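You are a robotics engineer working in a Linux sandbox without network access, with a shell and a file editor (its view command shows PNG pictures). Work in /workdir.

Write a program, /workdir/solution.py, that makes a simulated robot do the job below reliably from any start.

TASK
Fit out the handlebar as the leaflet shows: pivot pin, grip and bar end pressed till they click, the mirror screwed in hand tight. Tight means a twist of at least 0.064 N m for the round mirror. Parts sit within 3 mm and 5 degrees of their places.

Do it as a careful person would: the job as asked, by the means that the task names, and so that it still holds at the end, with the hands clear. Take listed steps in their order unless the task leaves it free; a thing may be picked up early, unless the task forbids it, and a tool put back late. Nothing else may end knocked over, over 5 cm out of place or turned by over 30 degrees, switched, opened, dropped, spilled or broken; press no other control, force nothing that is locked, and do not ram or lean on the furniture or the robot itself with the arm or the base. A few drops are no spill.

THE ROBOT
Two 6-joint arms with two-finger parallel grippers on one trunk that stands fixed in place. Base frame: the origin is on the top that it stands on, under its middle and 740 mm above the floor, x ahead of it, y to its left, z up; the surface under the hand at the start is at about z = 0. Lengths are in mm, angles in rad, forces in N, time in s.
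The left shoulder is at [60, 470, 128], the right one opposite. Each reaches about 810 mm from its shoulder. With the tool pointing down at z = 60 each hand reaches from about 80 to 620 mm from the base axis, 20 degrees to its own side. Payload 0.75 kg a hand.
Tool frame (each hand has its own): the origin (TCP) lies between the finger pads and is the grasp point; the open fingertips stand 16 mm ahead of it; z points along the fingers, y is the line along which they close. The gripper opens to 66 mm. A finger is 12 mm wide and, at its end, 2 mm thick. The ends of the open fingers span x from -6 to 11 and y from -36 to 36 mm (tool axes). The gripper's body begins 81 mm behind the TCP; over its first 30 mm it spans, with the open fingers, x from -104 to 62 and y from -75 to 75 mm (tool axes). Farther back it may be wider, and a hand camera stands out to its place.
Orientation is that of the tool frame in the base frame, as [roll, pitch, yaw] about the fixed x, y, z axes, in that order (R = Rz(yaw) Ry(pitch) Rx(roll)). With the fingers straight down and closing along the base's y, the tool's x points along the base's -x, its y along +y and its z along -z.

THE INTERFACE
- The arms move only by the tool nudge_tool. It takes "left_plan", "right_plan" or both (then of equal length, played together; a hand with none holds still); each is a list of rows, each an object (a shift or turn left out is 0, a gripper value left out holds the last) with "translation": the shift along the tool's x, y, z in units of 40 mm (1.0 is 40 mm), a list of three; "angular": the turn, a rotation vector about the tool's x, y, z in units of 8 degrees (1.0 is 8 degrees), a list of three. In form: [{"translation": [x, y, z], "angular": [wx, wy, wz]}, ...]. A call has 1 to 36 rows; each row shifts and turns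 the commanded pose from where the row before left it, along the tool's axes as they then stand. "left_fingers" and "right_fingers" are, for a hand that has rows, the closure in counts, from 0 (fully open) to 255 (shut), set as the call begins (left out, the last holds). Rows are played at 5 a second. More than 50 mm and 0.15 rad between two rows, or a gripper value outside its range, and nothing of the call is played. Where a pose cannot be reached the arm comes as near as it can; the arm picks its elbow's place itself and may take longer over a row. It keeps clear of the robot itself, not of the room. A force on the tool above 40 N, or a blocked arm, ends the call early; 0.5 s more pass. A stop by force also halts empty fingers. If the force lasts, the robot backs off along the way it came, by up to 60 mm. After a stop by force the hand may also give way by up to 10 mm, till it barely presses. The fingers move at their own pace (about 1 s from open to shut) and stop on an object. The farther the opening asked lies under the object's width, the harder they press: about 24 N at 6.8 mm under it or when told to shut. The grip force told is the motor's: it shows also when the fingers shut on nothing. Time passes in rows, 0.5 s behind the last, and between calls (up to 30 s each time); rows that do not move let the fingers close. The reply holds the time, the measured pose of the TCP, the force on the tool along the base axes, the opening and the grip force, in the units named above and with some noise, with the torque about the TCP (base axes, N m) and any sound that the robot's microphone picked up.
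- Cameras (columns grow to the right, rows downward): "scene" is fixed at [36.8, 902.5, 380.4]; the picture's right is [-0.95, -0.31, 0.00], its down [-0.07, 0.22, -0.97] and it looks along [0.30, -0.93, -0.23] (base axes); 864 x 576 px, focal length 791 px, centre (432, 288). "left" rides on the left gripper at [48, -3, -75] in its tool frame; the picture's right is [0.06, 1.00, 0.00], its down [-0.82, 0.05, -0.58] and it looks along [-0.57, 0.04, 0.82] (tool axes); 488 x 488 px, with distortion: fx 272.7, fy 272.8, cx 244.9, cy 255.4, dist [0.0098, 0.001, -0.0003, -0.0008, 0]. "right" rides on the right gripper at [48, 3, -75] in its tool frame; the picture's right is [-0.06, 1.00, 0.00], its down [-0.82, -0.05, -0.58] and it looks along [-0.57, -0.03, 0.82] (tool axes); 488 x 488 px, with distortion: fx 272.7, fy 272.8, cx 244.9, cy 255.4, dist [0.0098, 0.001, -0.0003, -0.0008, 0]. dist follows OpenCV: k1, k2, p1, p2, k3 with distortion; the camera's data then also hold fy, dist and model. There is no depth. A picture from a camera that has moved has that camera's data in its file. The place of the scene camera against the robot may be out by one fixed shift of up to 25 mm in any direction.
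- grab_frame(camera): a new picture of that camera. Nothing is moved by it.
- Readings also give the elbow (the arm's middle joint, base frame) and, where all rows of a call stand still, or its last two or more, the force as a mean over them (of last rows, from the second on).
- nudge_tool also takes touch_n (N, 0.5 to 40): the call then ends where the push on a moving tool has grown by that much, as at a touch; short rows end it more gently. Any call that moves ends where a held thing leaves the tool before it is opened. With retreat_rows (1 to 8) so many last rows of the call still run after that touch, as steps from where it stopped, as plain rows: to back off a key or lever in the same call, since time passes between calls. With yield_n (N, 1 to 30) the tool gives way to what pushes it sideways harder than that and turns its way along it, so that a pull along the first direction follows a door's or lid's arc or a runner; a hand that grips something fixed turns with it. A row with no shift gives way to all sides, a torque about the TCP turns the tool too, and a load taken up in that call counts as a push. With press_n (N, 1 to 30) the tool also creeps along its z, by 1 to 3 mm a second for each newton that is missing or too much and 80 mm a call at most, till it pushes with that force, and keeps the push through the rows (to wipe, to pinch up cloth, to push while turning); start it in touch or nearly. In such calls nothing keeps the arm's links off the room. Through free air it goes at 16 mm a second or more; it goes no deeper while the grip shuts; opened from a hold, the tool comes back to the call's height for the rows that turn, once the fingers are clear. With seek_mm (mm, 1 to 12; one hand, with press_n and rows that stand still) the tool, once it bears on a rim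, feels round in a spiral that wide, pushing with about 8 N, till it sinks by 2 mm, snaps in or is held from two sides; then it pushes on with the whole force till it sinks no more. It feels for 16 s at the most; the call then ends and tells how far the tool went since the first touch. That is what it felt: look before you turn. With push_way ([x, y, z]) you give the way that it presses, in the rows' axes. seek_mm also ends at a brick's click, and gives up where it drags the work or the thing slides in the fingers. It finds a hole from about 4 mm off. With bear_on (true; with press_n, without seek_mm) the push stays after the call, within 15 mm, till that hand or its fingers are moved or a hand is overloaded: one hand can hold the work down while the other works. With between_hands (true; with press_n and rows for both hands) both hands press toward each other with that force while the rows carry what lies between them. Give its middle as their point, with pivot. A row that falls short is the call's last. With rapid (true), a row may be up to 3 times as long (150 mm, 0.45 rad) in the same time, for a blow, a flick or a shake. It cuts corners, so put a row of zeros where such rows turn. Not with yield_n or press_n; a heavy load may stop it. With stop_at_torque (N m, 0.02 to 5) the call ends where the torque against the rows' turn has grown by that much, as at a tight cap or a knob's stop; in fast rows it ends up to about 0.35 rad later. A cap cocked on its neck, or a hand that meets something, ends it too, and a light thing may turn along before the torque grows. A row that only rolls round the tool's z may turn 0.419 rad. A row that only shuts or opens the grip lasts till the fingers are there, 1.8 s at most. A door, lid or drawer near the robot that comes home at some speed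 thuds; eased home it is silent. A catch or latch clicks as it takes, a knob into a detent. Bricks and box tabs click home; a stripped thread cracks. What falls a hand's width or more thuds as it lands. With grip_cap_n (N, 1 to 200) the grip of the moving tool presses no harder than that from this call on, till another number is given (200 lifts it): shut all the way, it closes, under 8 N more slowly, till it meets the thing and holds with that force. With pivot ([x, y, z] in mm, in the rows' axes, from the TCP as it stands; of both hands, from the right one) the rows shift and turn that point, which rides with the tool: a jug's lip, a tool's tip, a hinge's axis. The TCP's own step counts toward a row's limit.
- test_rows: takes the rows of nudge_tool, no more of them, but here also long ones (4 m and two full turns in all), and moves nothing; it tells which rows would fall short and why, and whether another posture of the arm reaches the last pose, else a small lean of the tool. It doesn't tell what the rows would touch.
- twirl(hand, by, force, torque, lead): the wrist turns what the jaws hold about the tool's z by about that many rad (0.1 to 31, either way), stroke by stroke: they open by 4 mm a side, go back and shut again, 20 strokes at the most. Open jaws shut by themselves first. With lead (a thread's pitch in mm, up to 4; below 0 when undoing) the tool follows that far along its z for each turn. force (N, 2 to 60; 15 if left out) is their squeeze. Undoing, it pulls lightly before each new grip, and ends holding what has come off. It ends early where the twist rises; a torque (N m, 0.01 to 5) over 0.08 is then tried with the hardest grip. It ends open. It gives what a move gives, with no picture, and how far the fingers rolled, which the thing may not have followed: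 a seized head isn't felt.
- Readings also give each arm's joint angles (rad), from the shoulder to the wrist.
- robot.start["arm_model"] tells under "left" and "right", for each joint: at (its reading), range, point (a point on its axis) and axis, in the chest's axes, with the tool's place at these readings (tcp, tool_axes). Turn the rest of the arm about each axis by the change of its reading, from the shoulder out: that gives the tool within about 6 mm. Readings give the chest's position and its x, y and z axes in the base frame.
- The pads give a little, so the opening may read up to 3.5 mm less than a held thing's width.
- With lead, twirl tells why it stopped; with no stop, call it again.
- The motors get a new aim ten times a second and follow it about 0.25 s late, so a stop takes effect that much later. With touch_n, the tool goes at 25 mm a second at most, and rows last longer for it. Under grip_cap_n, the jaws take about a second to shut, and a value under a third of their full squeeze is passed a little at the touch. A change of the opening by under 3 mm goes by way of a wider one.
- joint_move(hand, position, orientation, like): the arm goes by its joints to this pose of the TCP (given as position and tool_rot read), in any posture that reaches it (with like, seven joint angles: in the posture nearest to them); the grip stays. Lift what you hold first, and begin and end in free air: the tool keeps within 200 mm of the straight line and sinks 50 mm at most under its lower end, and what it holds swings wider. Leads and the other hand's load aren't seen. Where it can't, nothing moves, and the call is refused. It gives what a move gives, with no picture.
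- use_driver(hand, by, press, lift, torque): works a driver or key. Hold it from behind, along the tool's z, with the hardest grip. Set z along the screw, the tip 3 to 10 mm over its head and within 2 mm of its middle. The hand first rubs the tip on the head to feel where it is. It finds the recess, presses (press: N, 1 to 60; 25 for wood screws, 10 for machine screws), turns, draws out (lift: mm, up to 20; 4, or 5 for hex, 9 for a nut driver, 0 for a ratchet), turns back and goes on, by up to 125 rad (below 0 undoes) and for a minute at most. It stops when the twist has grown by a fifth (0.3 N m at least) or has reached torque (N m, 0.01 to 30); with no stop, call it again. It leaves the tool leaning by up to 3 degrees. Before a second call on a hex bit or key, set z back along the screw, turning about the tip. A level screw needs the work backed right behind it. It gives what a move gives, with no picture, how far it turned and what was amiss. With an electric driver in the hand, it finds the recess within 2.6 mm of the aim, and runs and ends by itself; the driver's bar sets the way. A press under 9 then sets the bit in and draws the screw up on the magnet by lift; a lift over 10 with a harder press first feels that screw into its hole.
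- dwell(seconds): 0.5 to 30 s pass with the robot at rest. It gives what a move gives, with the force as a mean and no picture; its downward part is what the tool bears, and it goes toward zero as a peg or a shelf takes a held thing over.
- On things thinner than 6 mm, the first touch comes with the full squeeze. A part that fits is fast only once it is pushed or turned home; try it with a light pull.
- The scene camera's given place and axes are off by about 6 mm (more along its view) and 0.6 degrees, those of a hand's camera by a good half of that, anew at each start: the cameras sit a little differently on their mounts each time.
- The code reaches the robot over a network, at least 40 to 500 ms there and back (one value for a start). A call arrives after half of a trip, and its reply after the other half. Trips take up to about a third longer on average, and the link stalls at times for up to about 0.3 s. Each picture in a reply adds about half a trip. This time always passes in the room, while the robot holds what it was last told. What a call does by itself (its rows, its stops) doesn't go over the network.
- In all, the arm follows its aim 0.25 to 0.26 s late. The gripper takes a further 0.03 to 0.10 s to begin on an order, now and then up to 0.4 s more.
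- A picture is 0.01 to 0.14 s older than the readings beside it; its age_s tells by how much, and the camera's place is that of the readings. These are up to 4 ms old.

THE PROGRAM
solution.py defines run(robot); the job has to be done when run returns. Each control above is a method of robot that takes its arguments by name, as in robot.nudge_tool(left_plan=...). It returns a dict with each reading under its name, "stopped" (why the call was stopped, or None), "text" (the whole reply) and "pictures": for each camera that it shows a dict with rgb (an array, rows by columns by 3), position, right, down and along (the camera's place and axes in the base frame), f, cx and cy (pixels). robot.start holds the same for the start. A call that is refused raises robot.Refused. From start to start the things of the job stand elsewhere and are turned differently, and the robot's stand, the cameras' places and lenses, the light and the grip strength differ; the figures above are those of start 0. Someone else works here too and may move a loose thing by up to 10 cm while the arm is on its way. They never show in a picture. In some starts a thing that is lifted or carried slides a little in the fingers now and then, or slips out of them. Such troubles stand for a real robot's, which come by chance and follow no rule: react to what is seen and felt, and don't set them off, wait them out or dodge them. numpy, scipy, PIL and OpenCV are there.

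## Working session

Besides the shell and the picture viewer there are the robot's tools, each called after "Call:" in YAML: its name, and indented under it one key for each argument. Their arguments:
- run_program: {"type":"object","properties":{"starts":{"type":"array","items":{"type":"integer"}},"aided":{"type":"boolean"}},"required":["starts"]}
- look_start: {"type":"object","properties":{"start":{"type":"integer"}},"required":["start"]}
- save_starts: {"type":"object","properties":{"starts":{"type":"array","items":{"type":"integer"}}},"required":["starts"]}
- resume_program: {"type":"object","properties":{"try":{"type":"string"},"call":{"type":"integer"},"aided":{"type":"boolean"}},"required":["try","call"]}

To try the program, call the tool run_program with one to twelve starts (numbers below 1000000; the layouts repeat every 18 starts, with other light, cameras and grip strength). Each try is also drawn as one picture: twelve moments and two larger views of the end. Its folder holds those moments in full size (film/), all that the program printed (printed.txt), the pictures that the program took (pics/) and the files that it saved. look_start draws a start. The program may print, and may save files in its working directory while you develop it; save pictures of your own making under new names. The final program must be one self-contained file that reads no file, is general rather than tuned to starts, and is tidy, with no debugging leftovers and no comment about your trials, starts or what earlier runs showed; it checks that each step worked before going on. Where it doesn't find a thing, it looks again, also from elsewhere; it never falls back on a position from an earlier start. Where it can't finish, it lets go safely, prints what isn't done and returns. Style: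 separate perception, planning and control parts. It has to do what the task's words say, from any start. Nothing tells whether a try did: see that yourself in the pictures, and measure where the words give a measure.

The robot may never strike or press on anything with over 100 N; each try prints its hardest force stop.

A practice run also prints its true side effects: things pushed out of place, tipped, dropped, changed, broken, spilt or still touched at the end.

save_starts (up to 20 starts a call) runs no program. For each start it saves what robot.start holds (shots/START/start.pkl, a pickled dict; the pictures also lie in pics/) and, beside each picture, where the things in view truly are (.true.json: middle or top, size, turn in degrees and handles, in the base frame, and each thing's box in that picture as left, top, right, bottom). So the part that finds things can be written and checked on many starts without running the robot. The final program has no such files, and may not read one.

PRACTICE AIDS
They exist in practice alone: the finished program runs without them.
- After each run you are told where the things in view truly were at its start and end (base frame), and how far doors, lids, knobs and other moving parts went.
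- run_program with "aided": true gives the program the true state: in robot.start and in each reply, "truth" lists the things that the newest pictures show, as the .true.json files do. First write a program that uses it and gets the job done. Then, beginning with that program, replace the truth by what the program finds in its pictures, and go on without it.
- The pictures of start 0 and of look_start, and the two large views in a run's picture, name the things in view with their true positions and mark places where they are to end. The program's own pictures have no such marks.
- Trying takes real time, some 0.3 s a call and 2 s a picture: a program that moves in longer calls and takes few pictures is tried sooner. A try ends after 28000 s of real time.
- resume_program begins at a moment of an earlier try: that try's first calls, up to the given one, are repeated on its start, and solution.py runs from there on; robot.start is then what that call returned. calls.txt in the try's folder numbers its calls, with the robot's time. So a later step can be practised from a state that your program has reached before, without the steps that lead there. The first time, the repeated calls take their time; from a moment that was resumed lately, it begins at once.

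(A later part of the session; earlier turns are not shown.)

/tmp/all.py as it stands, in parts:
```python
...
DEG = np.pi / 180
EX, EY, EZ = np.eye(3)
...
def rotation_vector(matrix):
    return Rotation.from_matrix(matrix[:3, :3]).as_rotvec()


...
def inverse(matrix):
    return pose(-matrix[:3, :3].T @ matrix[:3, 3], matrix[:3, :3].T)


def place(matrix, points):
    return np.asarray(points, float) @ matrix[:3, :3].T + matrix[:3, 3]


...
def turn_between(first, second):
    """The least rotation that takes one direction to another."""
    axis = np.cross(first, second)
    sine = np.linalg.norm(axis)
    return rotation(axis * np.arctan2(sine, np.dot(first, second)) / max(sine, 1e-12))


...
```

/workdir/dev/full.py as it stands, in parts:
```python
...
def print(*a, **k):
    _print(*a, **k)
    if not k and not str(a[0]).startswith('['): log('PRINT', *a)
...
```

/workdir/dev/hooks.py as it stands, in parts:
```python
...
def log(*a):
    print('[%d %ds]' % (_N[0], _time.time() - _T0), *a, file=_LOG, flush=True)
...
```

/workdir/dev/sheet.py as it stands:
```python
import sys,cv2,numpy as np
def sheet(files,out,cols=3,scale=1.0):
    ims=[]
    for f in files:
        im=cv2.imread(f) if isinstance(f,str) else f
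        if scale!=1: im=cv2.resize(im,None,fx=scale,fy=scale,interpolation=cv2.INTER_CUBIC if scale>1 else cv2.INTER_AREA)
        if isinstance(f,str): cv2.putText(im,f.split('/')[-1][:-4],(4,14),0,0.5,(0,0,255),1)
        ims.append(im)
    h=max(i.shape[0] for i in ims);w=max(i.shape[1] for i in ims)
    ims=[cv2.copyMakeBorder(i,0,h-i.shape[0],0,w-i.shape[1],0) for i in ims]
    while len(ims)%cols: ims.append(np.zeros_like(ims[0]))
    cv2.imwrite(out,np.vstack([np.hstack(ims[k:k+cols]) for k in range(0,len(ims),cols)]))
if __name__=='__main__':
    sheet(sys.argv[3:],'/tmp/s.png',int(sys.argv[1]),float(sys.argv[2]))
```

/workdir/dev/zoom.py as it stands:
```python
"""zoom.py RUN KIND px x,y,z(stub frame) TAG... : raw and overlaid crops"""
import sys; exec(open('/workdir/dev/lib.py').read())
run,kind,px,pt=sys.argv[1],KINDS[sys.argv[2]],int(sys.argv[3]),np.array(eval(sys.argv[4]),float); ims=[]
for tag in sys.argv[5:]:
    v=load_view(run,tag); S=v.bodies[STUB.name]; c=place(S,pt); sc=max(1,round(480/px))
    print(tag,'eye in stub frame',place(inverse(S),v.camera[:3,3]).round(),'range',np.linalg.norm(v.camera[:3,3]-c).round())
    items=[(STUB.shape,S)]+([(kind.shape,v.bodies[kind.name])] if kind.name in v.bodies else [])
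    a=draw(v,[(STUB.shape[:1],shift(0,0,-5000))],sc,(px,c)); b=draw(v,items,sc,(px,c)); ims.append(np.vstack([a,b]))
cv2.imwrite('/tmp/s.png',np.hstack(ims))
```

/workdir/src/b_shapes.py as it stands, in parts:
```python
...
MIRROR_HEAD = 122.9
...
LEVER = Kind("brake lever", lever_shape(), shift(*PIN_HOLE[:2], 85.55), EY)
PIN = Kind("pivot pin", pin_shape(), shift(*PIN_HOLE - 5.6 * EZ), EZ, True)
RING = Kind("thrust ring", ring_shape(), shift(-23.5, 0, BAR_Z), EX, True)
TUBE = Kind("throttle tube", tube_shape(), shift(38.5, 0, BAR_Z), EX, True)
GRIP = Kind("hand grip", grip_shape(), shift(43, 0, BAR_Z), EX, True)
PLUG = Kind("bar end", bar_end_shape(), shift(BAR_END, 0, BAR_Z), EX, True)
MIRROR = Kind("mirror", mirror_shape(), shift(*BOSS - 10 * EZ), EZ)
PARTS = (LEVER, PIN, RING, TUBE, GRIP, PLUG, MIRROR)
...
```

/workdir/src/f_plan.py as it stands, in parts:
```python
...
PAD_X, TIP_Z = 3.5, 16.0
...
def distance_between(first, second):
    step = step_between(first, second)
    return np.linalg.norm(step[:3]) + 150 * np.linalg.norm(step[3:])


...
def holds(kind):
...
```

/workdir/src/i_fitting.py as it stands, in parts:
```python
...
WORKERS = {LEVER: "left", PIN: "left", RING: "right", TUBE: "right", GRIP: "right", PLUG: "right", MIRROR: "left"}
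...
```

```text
truly, at the start (base frame, mm): handlebar stub middle [234.0, -5.0, 57.0], turned 165.0 degrees; brake lever middle [300.0, 422.0, 15.0], turned 167.0 degrees; blue thrust ring middle [138.0, -237.0, 30.0], turned -42.0 degrees; throttle tube middle [224.0, -278.0, 31.0], turned -60.0 degrees; pivot pin middle [365.0, 231.0, 26.0], turned 126.0 degrees; hand grip middle [307.0, -259.0, 35.0], turned 111.0 degrees; red bar end middle [160.0, -336.0, 29.0], turned 103.0 degrees; round mirror middle [373.0, 310.0, 95.0], turned -100.0 degrees; grip board middle [244.0, -274.0, 12.0], turned -77.0 degrees; lever board middle [288.0, 325.0, 17.0], turned -100.0 degrees; teal t-shirt middle [415.0, 792.0, 38.0], its own corners (two of the hem, then the upper outer ends) [[287.0, 841.0, 6.0], [357.0, 684.0, 6.0], [434.0, 711.0, 18.0], [378.0, 845.0, 5.0]], the middle of its top edge [458.0, 710.0, 8.0], 13% lying open; washing basket middle [293.0, 784.0, 43.0], turned -90.0 degrees
truly, at the end (base frame, mm): handlebar stub middle [243.0, 14.0, 57.0], turned -81.0 degrees; brake lever middle [291.0, 20.0, 82.0], turned -83.0 degrees; throttle tube middle [248.0, -24.0, 85.0], turned -172.0 degrees; pivot pin middle [267.0, 91.0, 91.0], turned 77.0 degrees; hand grip middle [249.0, -29.0, 85.0], turned 16.0 degrees; red bar end middle [258.0, -85.0, 85.0], turned 9.0 degrees; round mirror middle [230.0, 87.0, 185.0], turned 94.0 degrees; lever board middle [288.0, 325.0, 17.0], turned -100.0 degrees; grip board middle [246.0, -274.0, 12.0], turned -77.0 degrees
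[12] STEP find the stub and the boards True sim 20 s cpu 11 s
[27] STEP find the loose parts True sim 54 s cpu 24 s
[67] STEP turn the stub to the arms True sim 141 s cpu 34 s
[99] wiggle brake lever
[116] STEP fit the brake lever True sim 215 s cpu 44 s
[116]   TRUE brake lever [ 2.9 50.2 82. ] yaw -1.0 tilt 2 stub [242.0, 14.0, 57.0] -81.0
[153] REPLY nudge_tool ['heard: snap']
[163] STEP fit the pivot pin True sim 284 s cpu 54 s
[163]   TRUE pivot pin [-71.2  36.6  91. ] yaw 158.0 tilt 1 stub [242.0, 14.0, 57.0] -81.0
[221] STEP fit the thrust ring True sim 378 s cpu 66 s
[221]   TRUE blue thrust ring [-23.2   0.6  85. ] yaw 90.0 tilt 90 stub [242.0, 14.0, 57.0] -81.0
[275] STEP fit the throttle tube True sim 454 s cpu 79 s
[275]   TRUE throttle tube [39.5 -0.2 85. ] yaw 90.0 tilt 90 stub [242.0, 14.0, 57.0] -81.0
[314] REPLY nudge_tool ['heard: snap']
[324] STEP fit the hand grip True sim 520 s cpu 91 s
[324]   TRUE hand grip [43.6  0.2 85. ] yaw -97.0 tilt 90 stub [242.0, 14.0, 57.0] -81.0
[366] REPLY nudge_tool ['heard: snap']
[376] STEP fit the bar end True sim 588 s cpu 102 s
[376]   TRUE red bar end [100.3   0.3  85. ] yaw 88.0 tilt 89 stub [242.0, 14.0, 57.0] -81.0
[408] wiggle mirror
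[517] STEP fit the mirror True sim 848 s cpu 123 s
[517]   TRUE round mirror [-74.1  -1.4 185. ] yaw 175.0 tilt 0 stub [243.0, 14.0, 57.0] -81.0
[519] STEP clear the hands True sim 858 s cpu 124 s
The handlebar is fitted out.

start 17: the program ran to its end; ended at 1044 s after 580 calls; force stops 0; side effects: none; picture: runs/024_start17/film.png
truly, at the start (base frame, mm): handlebar stub middle [233.0, -33.0, 57.0], turned -53.0 degrees; brake lever middle [413.0, 140.0, 11.0], turned -86.0 degrees; blue thrust ring middle [231.0, -294.0, 30.0], turned -55.0 degrees; throttle tube middle [306.0, -354.0, 31.0], turned -73.0 degrees; hand grip middle [391.0, -354.0, 35.0], turned 98.0 degrees; red bar end middle [231.0, -396.0, 29.0], turned 90.0 degrees; round mirror middle [415.0, 307.0, 95.0], turned -89.0 degrees; grip board middle [326.0, -355.0, 12.0], turned -90.0 degrees; lever board middle [329.0, 305.0, 17.0], turned -89.0 degrees; teal t-shirt middle [213.0, 782.0, 40.0], its own corners (two of the hem, then the upper outer ends) [[278.0, 802.0, 6.0], [266.0, 812.0, 6.0], [298.0, 777.0, 5.0], [249.0, 897.0, 44.0]], the middle of its top edge [165.0, 814.0, 80.0], 12% lying open; washing basket middle [343.0, 784.0, 43.0], turned -90.0 degrees
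truly, at the end (base frame, mm): handlebar stub middle [250.0, -9.0, 57.0], turned -87.0 degrees; brake lever middle [300.0, -8.0, 82.0], turned -88.0 degrees; throttle tube middle [252.0, -47.0, 85.0], turned 3.0 degrees; pivot pin middle [283.0, 65.0, 90.0], turned -51.0 degrees; hand grip middle [252.0, -52.0, 85.0], turned 178.0 degrees; red bar end middle [255.0, -109.0, 85.0], turned 6.0 degrees; round mirror middle [246.0, 65.0, 185.0], turned 98.0 degrees; grip board middle [327.0, -355.0, 12.0], turned -90.0 degrees; lever board middle [329.0, 305.0, 17.0], turned -89.0 degrees
[35] STEP find the stub and the boards True sim 67 s cpu 20 s
[74] STEP find the loose parts True sim 156 s cpu 51 s
[93] STEP turn the stub to the arms True sim 198 s cpu 55 s
[131] wiggle brake lever
[148] STEP fit the brake lever True sim 290 s cpu 68 s
[148]   TRUE brake lever [ 1.6 50.  82. ] yaw -1.0 tilt 2 stub [250.0, -9.0, 57.0] -87.0
[178] wiggle pivot pin
[189] REPLY nudge_tool ['heard: snap']
[199] STEP fit the pivot pin True sim 373 s cpu 78 s
[199]   TRUE pivot pin [-72.2  36.8  90. ] yaw 36.0 tilt 0 stub [250.0, -9.0, 57.0] -87.0
[263] STEP fit the thrust ring True sim 477 s cpu 90 s
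[263]   TRUE blue thrust ring [-23.    0.2  85. ] yaw 88.0 tilt 90 stub [250.0, -9.0, 57.0] -87.0
[313] STEP fit the throttle tube True sim 558 s cpu 104 s
[313]   TRUE throttle tube [38.1  0.  85. ] yaw 90.0 tilt 90 stub [250.0, -9.0, 57.0] -87.0
[361] REPLY nudge_tool ['heard: snap']
[371] STEP fit the hand grip True sim 654 s cpu 115 s
[371]   TRUE hand grip [43.  -0.3 85. ] yaw 223.0 tilt 90 stub [250.0, -9.0, 57.0] -87.0
[412] REPLY nudge_tool ['heard: snap']
[422] STEP fit the bar end True sim 731 s cpu 125 s
[422]   TRUE red bar end [100.1  -0.2  85. ] yaw 76.0 tilt 89 stub [250.0, -9.0, 57.0] -87.0
[578] STEP fit the mirror True sim 1031 s cpu 149 s
[578]   TRUE round mirror [-74.1  -0.1 185. ] yaw 185.0 tilt 0 stub [250.0, -9.0, 57.0] -87.0
[580] STEP clear the hands True sim 1043 s cpu 151 s
The handlebar is fitted out.
```

```bash
cd /workdir; cp -r src /tmp/src_024; cp solution.py /tmp/sol_024.py; grep -v "call " runs/024_start12/log.txt | awk '/STEP fit the pivot/{p=1} p' | cut -c1-190 | head -75
```

```text
[164 545s] STEP fit the pivot pin True sim 350 s cpu 52 s
[164 545s]   TRUE pivot pin [-72.7  36.   90. ] yaw 142.0 tilt 0 stub [267.0, -10.0, 57.0] -94.0
[164 545s] checkpoint 5
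[164 545s] > locate right thrust ring
[167 554s]   see 167_r thrust ring OK sup 0.83 n 53 like 0.73  moved [-0.  -0.5 -0.6] [ 0.  -0.4  0.1]
[167 554s] > take right thrust ring
[167 554s] > hover right thrust ring
[170 561s]   see 170_r handlebar stub OK sup 0.83 n 95 like 0.75  moved [ 0.2  0.6 -0.8] [ 0.1 -0.  -0. ]
[170 561s]   see 170_r thrust ring OK sup 0.89 n 74 like 0.96  moved [-0.2  0.4  0.3] [ 0.  -0.1  0. ]
[172 564s]   settle right True 0 from [ 0.7 -1.2 -0.2] [ 0.3  0.  -0.4] to [ 0.7 -1.2 -0.2] [ 0.3  0.  -0.4] trim [0. 0. 0. 0. 0. 0.]
[175 568s]   settle right True 2 from [ 0.1 -2.3  0.1] [ 0.3  0.  -0.4] to [ 0.4 -0.6  0.1] [-0.1  0.  -0.4] trim [0.  0.  0.  0.5 1.9 2. ]
[178 574s] PRINT fit the thrust ring: the fingers missed the thrust ring
[178 574s] > recover
[180 577s] > draw_back right 25
[182 580s] > locate right thrust ring
[185 591s]   see 185_r handlebar stub OK sup 0.79 n 104 like 0.76  moved [ 0.2 -0.3 -1.3] [ 0.  -0.2  0.1]
[185 591s]   see 185_r lever board NO sup 0.90 n 32 like 0.63  moved [0. 0. 0.] [0. 0. 0.]
[185 592s]   see 185_r thrust ring NO sup 0.47 n 64 like 0.79 S moved [0. 0. 0.] [0. 0. 0.]
[185 592s]   see 185_r thrust ring NO sup 0.49 n 64 like 0.85 S moved [0. 0. 0.] [0. 0. 0.]
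[188 605s]   see 188_r thrust ring OK sup 0.59 n 63 like 0.68 S moved [-1.  -1.2 -2.8] [-0.5 -1.   1.4]
[188 605s]   see 188_r thrust ring OK sup 0.61 n 61 like 0.69 S moved [-0.1 -0.9 -4. ] [-0.1  0.3  1.4]
[188 605s] > take right thrust ring
[188 605s] > hover right thrust ring
[192 618s]   see 192_r handlebar stub OK sup 0.82 n 69 like 0.79  moved [-0.3  0.7  0.2] [0.1 0.  0. ]
[192 618s]   see 192_r lever board NO sup 0.96 n 37 like 0.84  moved [0. 0. 0.] [0. 0. 0.]
[192 618s]   see 192_r thrust ring NO sup 0.29 n 78 like 0.07  moved [0. 0. 0.] [0. 0. 0.]
[192 618s]   see 192_r thrust ring NO sup 0.30 n 80 like 0.36 S moved [0. 0. 0.] [0. 0. 0.]
[192 618s] PRINT fit the thrust ring: the thrust ring is not where it was
[192 618s] > recover
[193 621s] > locate right thrust ring
[196 627s]   see 196_r handlebar stub OK sup 0.80 n 230 like 0.65  moved [-0.3  0.5 -0.6] [ 0. -0. -0.]
[196 627s]   see 196_r thrust ring NO sup 0.35 n 64 like 0.33  moved [0. 0. 0.] [0. 0. 0.]
[196 627s]   see 196_r thrust ring NO sup 0.45 n 60 like 0.82 S moved [0. 0. 0.] [0. 0. 0.]
[199 640s]   see 199_r thrust ring OK sup 0.52 n 47 like 0.40 S moved [ 7.9  4.9 -0.9] [-0.7 -2.3 -3.4]
[199 640s]   see 199_r thrust ring OK sup 0.53 n 49 like 0.36 S moved [ 7.9  4.8 -1. ] [-0.  -2.5 -4.2]
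[199 640s] > take right thrust ring
[199 640s] > hover right thrust ring
[202 651s]   see 202_r handlebar stub OK sup 0.82 n 74 like 0.68  moved [-0.1  0.9  0.4] [ 0.1  0.  -0. ]
[202 651s]   see 202_r lever board NO sup 0.99 n 29 like 0.75  moved [0. 0. 0.] [0. 0. 0.]
[202 651s]   see 202_r thrust ring NO sup 0.32 n 89 like 0.08  moved [0. 0. 0.] [0. 0. 0.]
[202 651s]   see 202_r thrust ring NO sup 0.45 n 75 like 0.69 S moved [0. 0. 0.] [0. 0. 0.]
[202 652s] PRINT fit the thrust ring: the thrust ring is not where it was
[202 652s] > recover
[203 654s] > locate right thrust ring
[206 663s]   see 206_r handlebar stub OK sup 0.78 n 225 like 0.63  moved [-0.4  0.  -0.4] [-0.  0.  0.]
[206 663s]   see 206_r thrust ring NO sup 0.43 n 62 like 0.87 S moved [0. 0. 0.] [0. 0. 0.]
[206 663s]   see 206_r thrust ring OK sup 0.58 n 70 like 0.94 S moved [  7.9  -4.1 -11.7] [  5.2 -18.1   9.6]
[206 663s] > take right thrust ring
[206 663s] > hover right thrust ring
[209 674s]   see 209_r thrust ring NO sup 0.42 n 52 like 0.70  moved [0. 0. 0.] [0. 0. 0.]
[209 675s]   see 209_r thrust ring NO sup 0.29 n 53 like 0.63 S moved [0. 0. 0.] [0. 0. 0.]
[209 675s] PRINT fit the thrust ring: the thrust ring is not where it was
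[209 675s] > recover
[210 677s] > locate right thrust ring
[213 684s]   see 213_r handlebar stub NO sup 0.80 n 27 like 0.00  moved [0. 0. 0.] [0. 0. 0.]
[213 684s]   see 213_r thrust ring NO sup 0.44 n 27 like 0.64  moved [0. 0. 0.] [0. 0. 0.]
[213 684s]   see 213_r thrust ring NO sup 0.30 n 50 like 0.48 S moved [0. 0. 0.] [0. 0. 0.]
[216 695s]   see 216_r thrust ring NO sup 0.48 n 64 like 0.79  moved [0. 0. 0.] [0. 0. 0.]
[216 695s]   see 216_r thrust ring OK sup 0.51 n 58 like 0.90 S moved [-1.8 -0.4 -3.1] [ -0.  -10.5  -0.1]
[216 695s] > find thrust ring
[216 695s] > overview right
[220 710s]   see 220_r handlebar stub OK sup 0.66 n 55 like 0.64  moved [-0.   2.6  0.1] [-0.1  0.  -0.3]
[220 711s]   sightings 220_r thrust ring ['0.00 [ 172. -373.] r0']
[220 711s] > overview right
[223 719s]   see 223_r handlebar stub OK sup 0.69 n 91 like 0.80  moved [-0.4  1.6  1. ] [-0.   0.1 -0.2]
[223 721s]   sightings 223_r thrust ring ['0.52 [ 174. -380.] r1', '0.48 [ 174. -380.] r1', '0.39 [ 177. -379.] r1']
[223 721s] > confirm thrust ring
[226 729s]   sightings 226_r thrust ring ['0.38 [ 177. -381.] r1', '0.33 [ 177. -381.] r1', '0.00 [ 175. -375.] r0']
[226 729s] > overview right
[229 737s]   see 229_r handlebar stub NO sup 0.75 n 14 like 0.17  moved [0. 0. 0.] [0. 0. 0.]
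[229 740s]   sightings 229_r thrust ring ['0.00 [ 176. -372.] r0']
[229 740s] > overview right
[232 748s]   see 232_r handlebar stub OK sup 0.83 n 71 like 0.85  moved [ 0.1 -0.1 -0.1] [-0.  0. -0.]
[232 749s]   sightings 232_r thrust ring ['0.33 [ 188. -367.] r1', '0.19 [ 180. -385.] r1', '0.16 [ 180. -385.] r1']
[232 749s] > overview right
```

View /workdir/runs/024_start15/film.png

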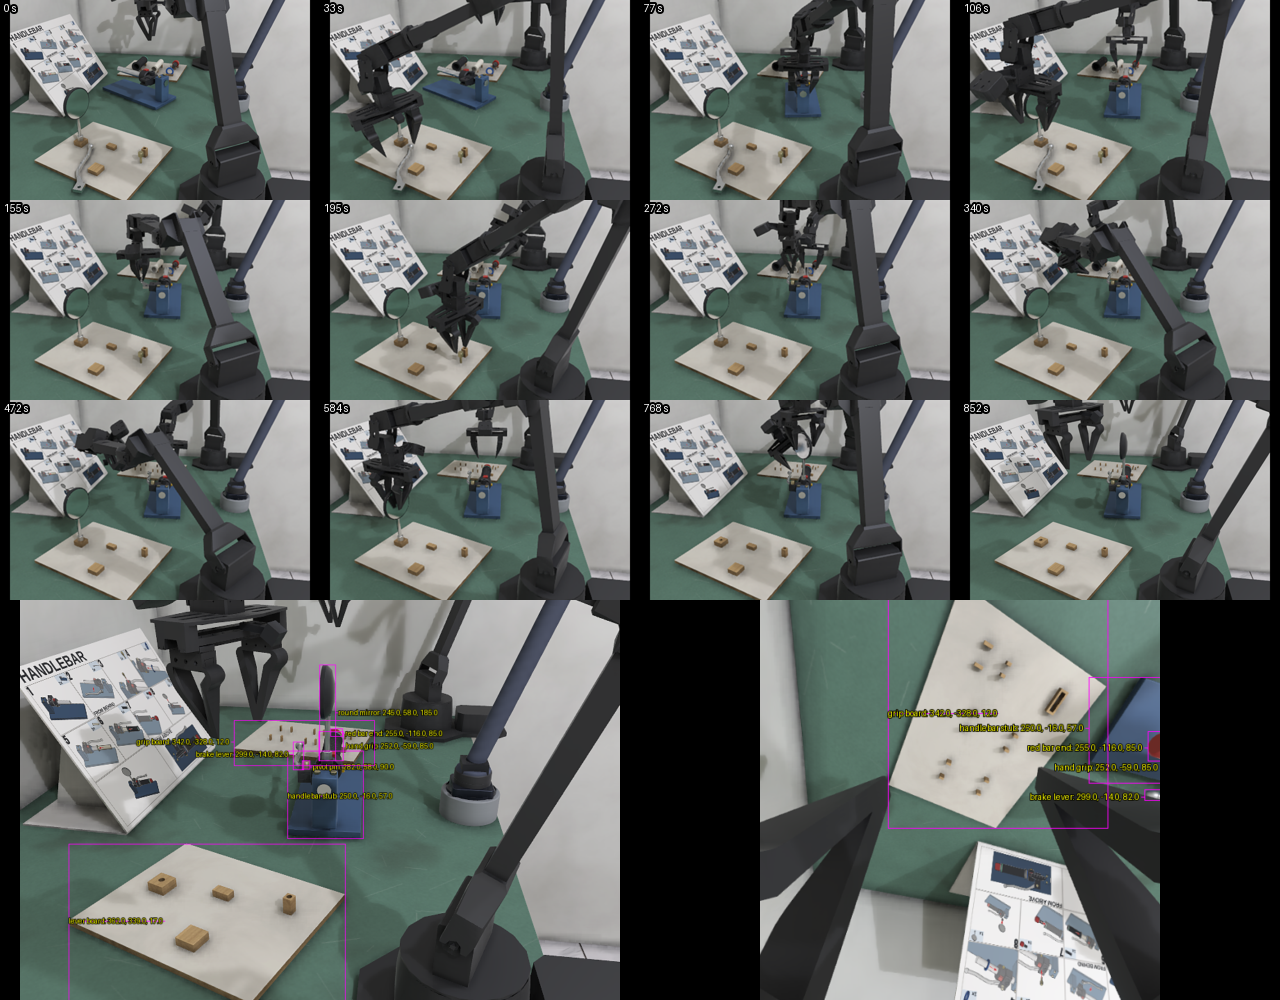

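```bash
cd /workdir; grep -E "^\[(17[0-9]) " runs/024_start12/log.txt | grep call | cut -c1-190; grep -h -A12 "> hover right thrust" runs/024_start*/log.txt | grep -E "call nudge" | awk '{print $(NF-2)}' | sort | uniq -c | sort -k2 -n | head -30;  python dev/zoom.py 024_start12 "thrust ring" 200 0,0,0 170_r >/dev/null; python dev/sheet.py 4 0.5 runs/024_start12/ov/167_r.jpg runs/024_start12/ov/170_r.jpg runs/024_start12/ov/185_r.jpg runs/024_start12/ov/226_r.jpg
```

```text
[171 562s]    call nudge_tool L [306.7, 56.5, 162.5] [0.0, -0.5, 0.3] 65.5 R [199.9, -354.8, 80.6] [1.2, -0.3, -0.4] 53.9 t 366.3
[172 564s]    call nudge_tool L [306.7, 56.5, 162.6] [-1.1, 0.0, 0.1] 65.5 R [188.2, -350.4, 52.2] [0.1, 0.6, -0.2] 53.9 t 368.3
[173 566s]    call nudge_tool L [306.7, 56.5, 162.6] [0.1, -0.2, 0.4] 65.5 R [184.1, -347.9, 38.7] [0.1, 1.3, -0.3] 53.9 t 370.5
[174 567s]    call nudge_tool L [306.7, 56.5, 162.7] [-1.0, 0.1, 0.9] 65.5 R [184.1, -348.0, 38.7] [0.6, 0.7, -0.3] 53.9 t 372.0
[175 568s]    call nudge_tool L [306.7, 56.5, 162.7] [0.3, 0.2, 0.2] 65.5 R [182.6, -348.5, 39.2] [-1.8, -1.2, 0.2] 53.9 t 373.4
[176 570s]    call nudge_tool L [306.7, 56.5, 162.7] [-0.1, -0.8, -0.4] 65.5 R [183.7, -347.7, 38.9] [2.4, -0.1, 0.2] 24.5 t 374.9
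[177 572s]    call nudge_tool L [306.7, 56.4, 162.7] [0.3, -0.5, 0.2] 65.5 R [183.8, -347.7, 38.8] [1.4, 0.1, 1.6] 54.6 t 376.3
[178 574s]    call nudge_tool L [306.7, 56.3, 163.0] [1.2, 0.1, 0.3] 65.5 R [197.6, -354.1, 80.0] [-2.8, -0.5, -1.1] 54.6 t 378.6
[179 576s]    call dwell L [306.7, 56.3, 163.0] [-0.4, -0.4, 0.0] 65.5 R [197.9, -354.0, 80.3] [-2.1, -0.3, -1.8] 54.6 t 380.9
      1 24.5
      2 34.3
      1 34.6
      2 34.8
      1 34.9
      1 35.0
      5 53.7
      3 53.8
     10 53.9
     15 54.0
     11 54.1
      7 54.5
     11 54.7
     11 64.4
      3 65.5
      1 65.6
      2 65.7
      2 65.8
      2 65.9
      5 66.0
      1 66.1
```

View /tmp/s.png

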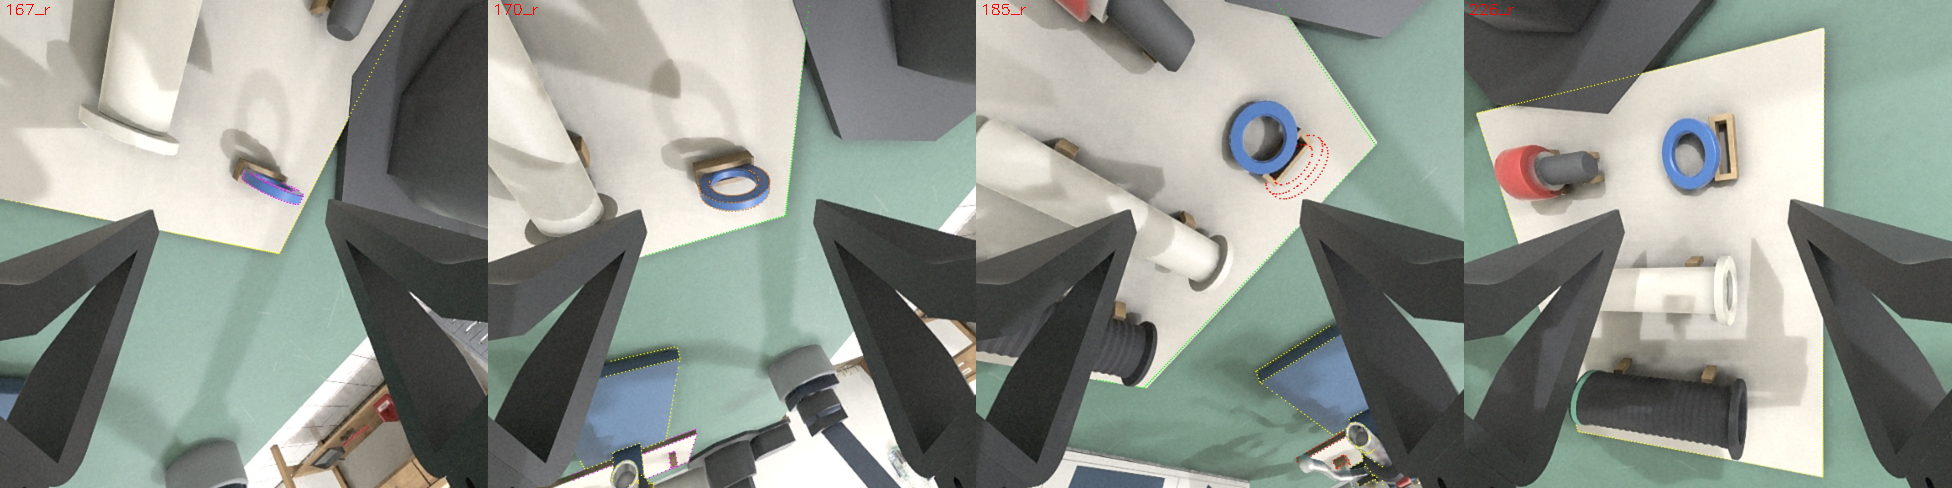

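```bash
cd /workdir; cat > dev/inhand.py <<'E'
"""in-hand pose of each part at its first look after the take, against the planned hold"""
exec(open('/workdir/dev/lib.py').read())
import re
pat=sys.argv[1]; only=sys.argv[2:] 
for kind in PARTS:
    if only and not any(o in kind.name for o in only): continue
    print('==',kind.name,' pinch point in tool frame (x, y, overlap) and turn vs plan')
    for d in sorted(glob.glob('/workdir/runs/%s*'%pat),key=lambda d:int(d.split('start')[1])):
        L=open(d+'/log.txt').read().splitlines(); side=WORKERS[kind]; tag=None
        for i,l in enumerate(L):
            if '> hover %s %s'%(side,kind.name) in l and tag is None:
                hv=[m for m in L[i:i+12] if 'see' in m and kind.name in m]
                rest=[m for m in L[i:] if 'watched' in m and kind.name in m]
                if not rest or not hv: break
                n=int(re.match(r'\[(\d+)',rest[min(1,len(rest)-1)]).group(1)); tag='%03d_%s'%(n,side[0]); w=rest[0].split()[-1]
        if tag is None: continue
        D=pickle.load(open(d+'/ov/%s.pkl'%tag,'rb')); H=inverse(D['arms'][side][0])@D['bodies'][kind.name]
        best=None
        for h in holds(kind):
            pp=place(h.tool,(0,0,0)); 
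            if kind.round:
                e=np.arccos(np.clip((H[:3,:3]@kind.axis)@(inverse(h.tool)[:3,:3]@kind.axis),-1,1))*50+np.linalg.norm(H[:3,3]-inverse(h.tool)[:3,3])
            else: e=distance_between(H,inverse(h.tool))
            if best is None or e<best[0]: best=e,h
        h=best[1]; pt={LEVER:None,PIN:(0,0,12.2),RING:(0,0,0),PLUG:(15,0,0),MIRROR:(0,1.2,MIRROR_HEAD)}.get(kind)
        if pt is None: pt=place(h.tool,(PAD_X,0,16-{LEVER:4,TUBE:7,GRIP:8}[kind]))
        p=place(H,pt); a=H[:3,:3]@(kind.axis if kind is not LEVER else EX); b=inverse(h.tool)[:3,:3]@(kind.axis if kind is not LEVER else EX)
        print(d.split('_')[-1].ljust(8),np.r_[p[0],p[1],16-p[2]].round(1),(rotation_vector(turn_between(b,a))/DEG).round(1),'axis',b.round(2),'w',w)
E
OMP_NUM_THREADS=1 python dev/inhand.py 024 ring pin lever mirror end
```

```text
== brake lever  pinch point in tool frame (x, y, overlap) and turn vs plan
start2   [ 0.3 -0.6  4.1] [ 0.2  0.1 -1. ] axis [0.99 0.   0.16] w 8.6
start4   [4.5 0.2 4.2] [-0.2 -1.1 -1. ] axis [-0.99  0.    0.16] w 8.7
start6   [4.1 0.8 6.4] [-0.1 -1.6 -0.8] axis [-0.99  0.    0.16] w 8.8
start8   [3.1 0.5 3.2] [ 0.   0.2 -0.6] axis [-1.  0.  0.] w 8.7
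start9   [3.3 0.3 1.9] [ 0.  -2.5 -1. ] axis [-1.  0.  0.] w 8.8
start11  [2.3 0.4 5.2] [ 0.  -1.  -0.8] axis [-1.  0.  0.] w 9.0
start12  [3.2 0.6 4.6] [-0.2 -3.7 -1. ] axis [-0.99  0.    0.16] w 8.8
start13  [3.8 0.1 2.8] [-0.2 -1.7 -1. ] axis [-0.99  0.    0.16] w 8.6
start14  [ 4.1 -0.6  5.5] [ 0.  -3.8 -0.7] axis [1. 0. 0.] w 8.6
start15  [ 1.1 -0.2  5.9] [-0.   0.2 -0.7] axis [1. 0. 0.] w 8.6
start16  [ 2.9 -0.3  3.2] [ 0.1  0.4 -0.8] axis [0.99 0.   0.16] w 8.6
start17  [3.3 0.8 2.5] [ 0.  -3.1 -0.7] axis [-1.  0.  0.] w 8.8
== pivot pin  pinch point in tool frame (x, y, overlap) and turn vs plan
start2   [4.2 0.  2.9] [ 0.4 -1.   0. ] axis [ 0.  0. -1.] w 11.6
start4   [4.3 0.1 6.4] [-0.3  0.4  0. ] axis [ 0.  0. -1.] w 11.6
start6   [4.2 0.1 3. ] [-1.   0.7  0. ] axis [ 0.  0. -1.] w 11.5
start8   [3.7 0.1 3.7] [0.1 0.1 0. ] axis [ 0.  0. -1.] w 11.5
start9   [2.7 0.1 3.4] [1.7 0.4 0. ] axis [ 0.  0. -1.] w 11.5
start11  [4.6 0.1 3.4] [ 0.1 -0.9  0. ] axis [ 0.  0. -1.] w 11.7
start12  [2.9 0.1 3.7] [-0.5 -0.2  0. ] axis [ 0.  0. -1.] w 11.2
start13  [3.2 0.  3.4] [ 0.6 -1.3  0. ] axis [ 0.  0. -1.] w 11.5
start14  [4.2 0.  2.7] [-0.2 -0.1  0. ] axis [ 0.  0. -1.] w 11.2
start15  [ 3.  -0.1  3.1] [-0.1 -0.8  0. ] axis [ 0.  0. -1.] w 11.5
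start16  [5.  0.1 3.2] [-0.2  1.2  0.1] axis [-0.26 -0.   -0.97] w 11.5
start17  [4.6 0.2 3.3] [ 0.1 -3.3  0. ] axis [ 0.  0. -1.] w 11.7
== thrust ring  pinch point in tool frame (x, y, overlap) and turn vs plan
start2   [ 1.9 -0.1  6.2] [ 0.  -0.1  0. ] axis [ 0.98  0.   -0.21] w 34.8
start4   [ 1.3 -0.1  5.6] [0.  0.8 0. ] axis [ 0.98  0.   -0.21] w 34.3
start6   [ 2.8 -0.1  5.7] [-0.   0.3 -0.2] axis [ 0.98  0.   -0.21] w 34.8
start8   [ 2.8 -0.   5.3] [0.  1.  0.2] axis [ 0.98  0.   -0.21] w 34.9
start9   [ 3.  -0.1  4.9] [0.  0.9 0.2] axis [ 0.98  0.   -0.21] w 34.6
start11  [ 2.6 -0.2  4.6] [0.  0.9 0. ] axis [ 0.98  0.   -0.21] w 35.0
start13  [ 2.5 -0.3  6.1] [0.  0.1 0.2] axis [ 0.98  0.   -0.21] w 34.2
start14  [ 2.  -0.2  5.8] [0.  0.2 0.1] axis [ 0.98  0.   -0.21] w 34.3
start15  [ 2.6 -0.2  5.3] [0.  0.7 0.2] axis [ 0.98  0.   -0.21] w 34.9
start16  [ 2.5 -0.2  5.7] [ 0.  -0.6  0.1] axis [ 0.98  0.   -0.21] w 33.8
start17  [ 1.9 -0.1  5.2] [-0.1  0.3 -0.4] axis [ 0.98  0.   -0.21] w 34.8
== bar end  pinch point in tool frame (x, y, overlap) and turn vs plan
start2   [ 3.3 -0.3  6. ] [ 0.  -0.6 -0.8] axis [1. 0. 0.] w 29.7
start4   [ 3.2 -0.1  6.4] [ 0.  -0.5 -0.2] axis [1. 0. 0.] w 29.5
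start6   [ 4.  -0.2  5.4] [ 0.  -0.2 -0.4] axis [1. 0. 0.] w 29.8
start8   [ 4.  -0.3  5.5] [-0.   0.1 -0.4] axis [1. 0. 0.] w 29.8
start9   [ 4.9 -0.1  6.5] [ 0.  -0.5 -0.4] axis [1. 0. 0.] w 29.7
start11  [ 4.  -0.2  4.8] [ 0.  -0.2 -0.4] axis [1. 0. 0.] w 29.9
start13  [ 4.  -0.3  4.8] [ 0.  -0.9 -0.9] axis [1. 0. 0.] w 29.9
start14  [ 3.5 -0.3  6.2] [ 0.  -0.4 -0.6] axis [1. 0. 0.] w 29.7
start15  [ 5.  -0.2  4.8] [ 0.  -0.6  0.1] axis [1. 0. 0.] w 29.8
start16  [ 3.9 -0.2  4.5] [ 0.  -0.4 -0. ] axis [1. 0. 0.] w 29.9
start17  [ 3.6 -0.2  6. ] [ 0.  -0.3 -0.5] axis [1. 0. 0.] w 29.8
== mirror  pinch point in tool frame (x, y, overlap) and turn vs plan
start2   [ 1.7  0.2 10.3] [-0.1 -1.4  0. ] axis [ 0.  0. -1.] w 19.4
start4   [-0.4  0.8 11. ] [-0.9  1.7  0. ] axis [ 0.  0. -1.] w 19.2
start6   [-0.5  0.2 10.6] [ 1.  -0.2  0. ] axis [ 0.  0. -1.] w 19.5
start8   [ 1.2  0.6 12.6] [ 0.3 -0.2  0. ] axis [ 0.  0. -1.] w 19.3
start9   [-0.3  0.4 10.4] [-0.5 -0.2  0. ] axis [ 0.  0. -1.] w 19.2
start11  [ 0.2  0.2 10.5] [1.4 1.  0. ] axis [ 0.  0. -1.] w 19.6
start13  [-0.7  0.6 10.3] [ 0.8 -1.8  0. ] axis [ 0.  0. -1.] w 19.4
start14  [-1.4  0.4  3.5] [0.1 3.3 0. ] axis [ 0.  0. -1.] w 19.5
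start15  [-1.   0.2  9.6] [-0.6 -1.1  0. ] axis [ 0.  0. -1.] w 19.5
start16  [-0.7  0.5  9.4] [-0.4  0.6  0. ] axis [ 0.  0. -1.] w 19.4
start17  [-0.7  0.3  9.7] [-1.2  0.3  0. ] axis [ 0.  0. -1.] w 19.5
```

```bash
cd /workdir; ls; ls runs | tail -20; wc -l src/*; cat build.sh
```

```text
build.sh
dev
pics
runs
shots
solution.py
src
start0
022_start10
022_start3
023_start0
023_start1
023_start10
023_start3
023_start5
023_start7
024_start11
024_start12
024_start13
024_start14
024_start15
024_start16
024_start17
024_start2
024_start4
024_start6
024_start8
024_start9
   199 src/a_geometry.py
   168 src/b_shapes.py
    80 src/b_tarm.py
   326 src/c_vision.py
   227 src/d_world.py
   201 src/e_detect.py
   388 src/f_plan.py
   192 src/g_control.py
   344 src/h_skills.py
   284 src/i_fitting.py
  2409 total
#!/bin/bash
# ./build.sh            -> final solution.py from src/
# ./build.sh dev/x.py   -> src + dev hooks + that experiment
cd /workdir
cat src/*.py > solution.py
if [ -n "$1" ]; then cat dev/hooks.py "$@" >> solution.py; fi
python -c "import ast;ast.parse(open('solution.py').read())" && wc -l solution.py
```

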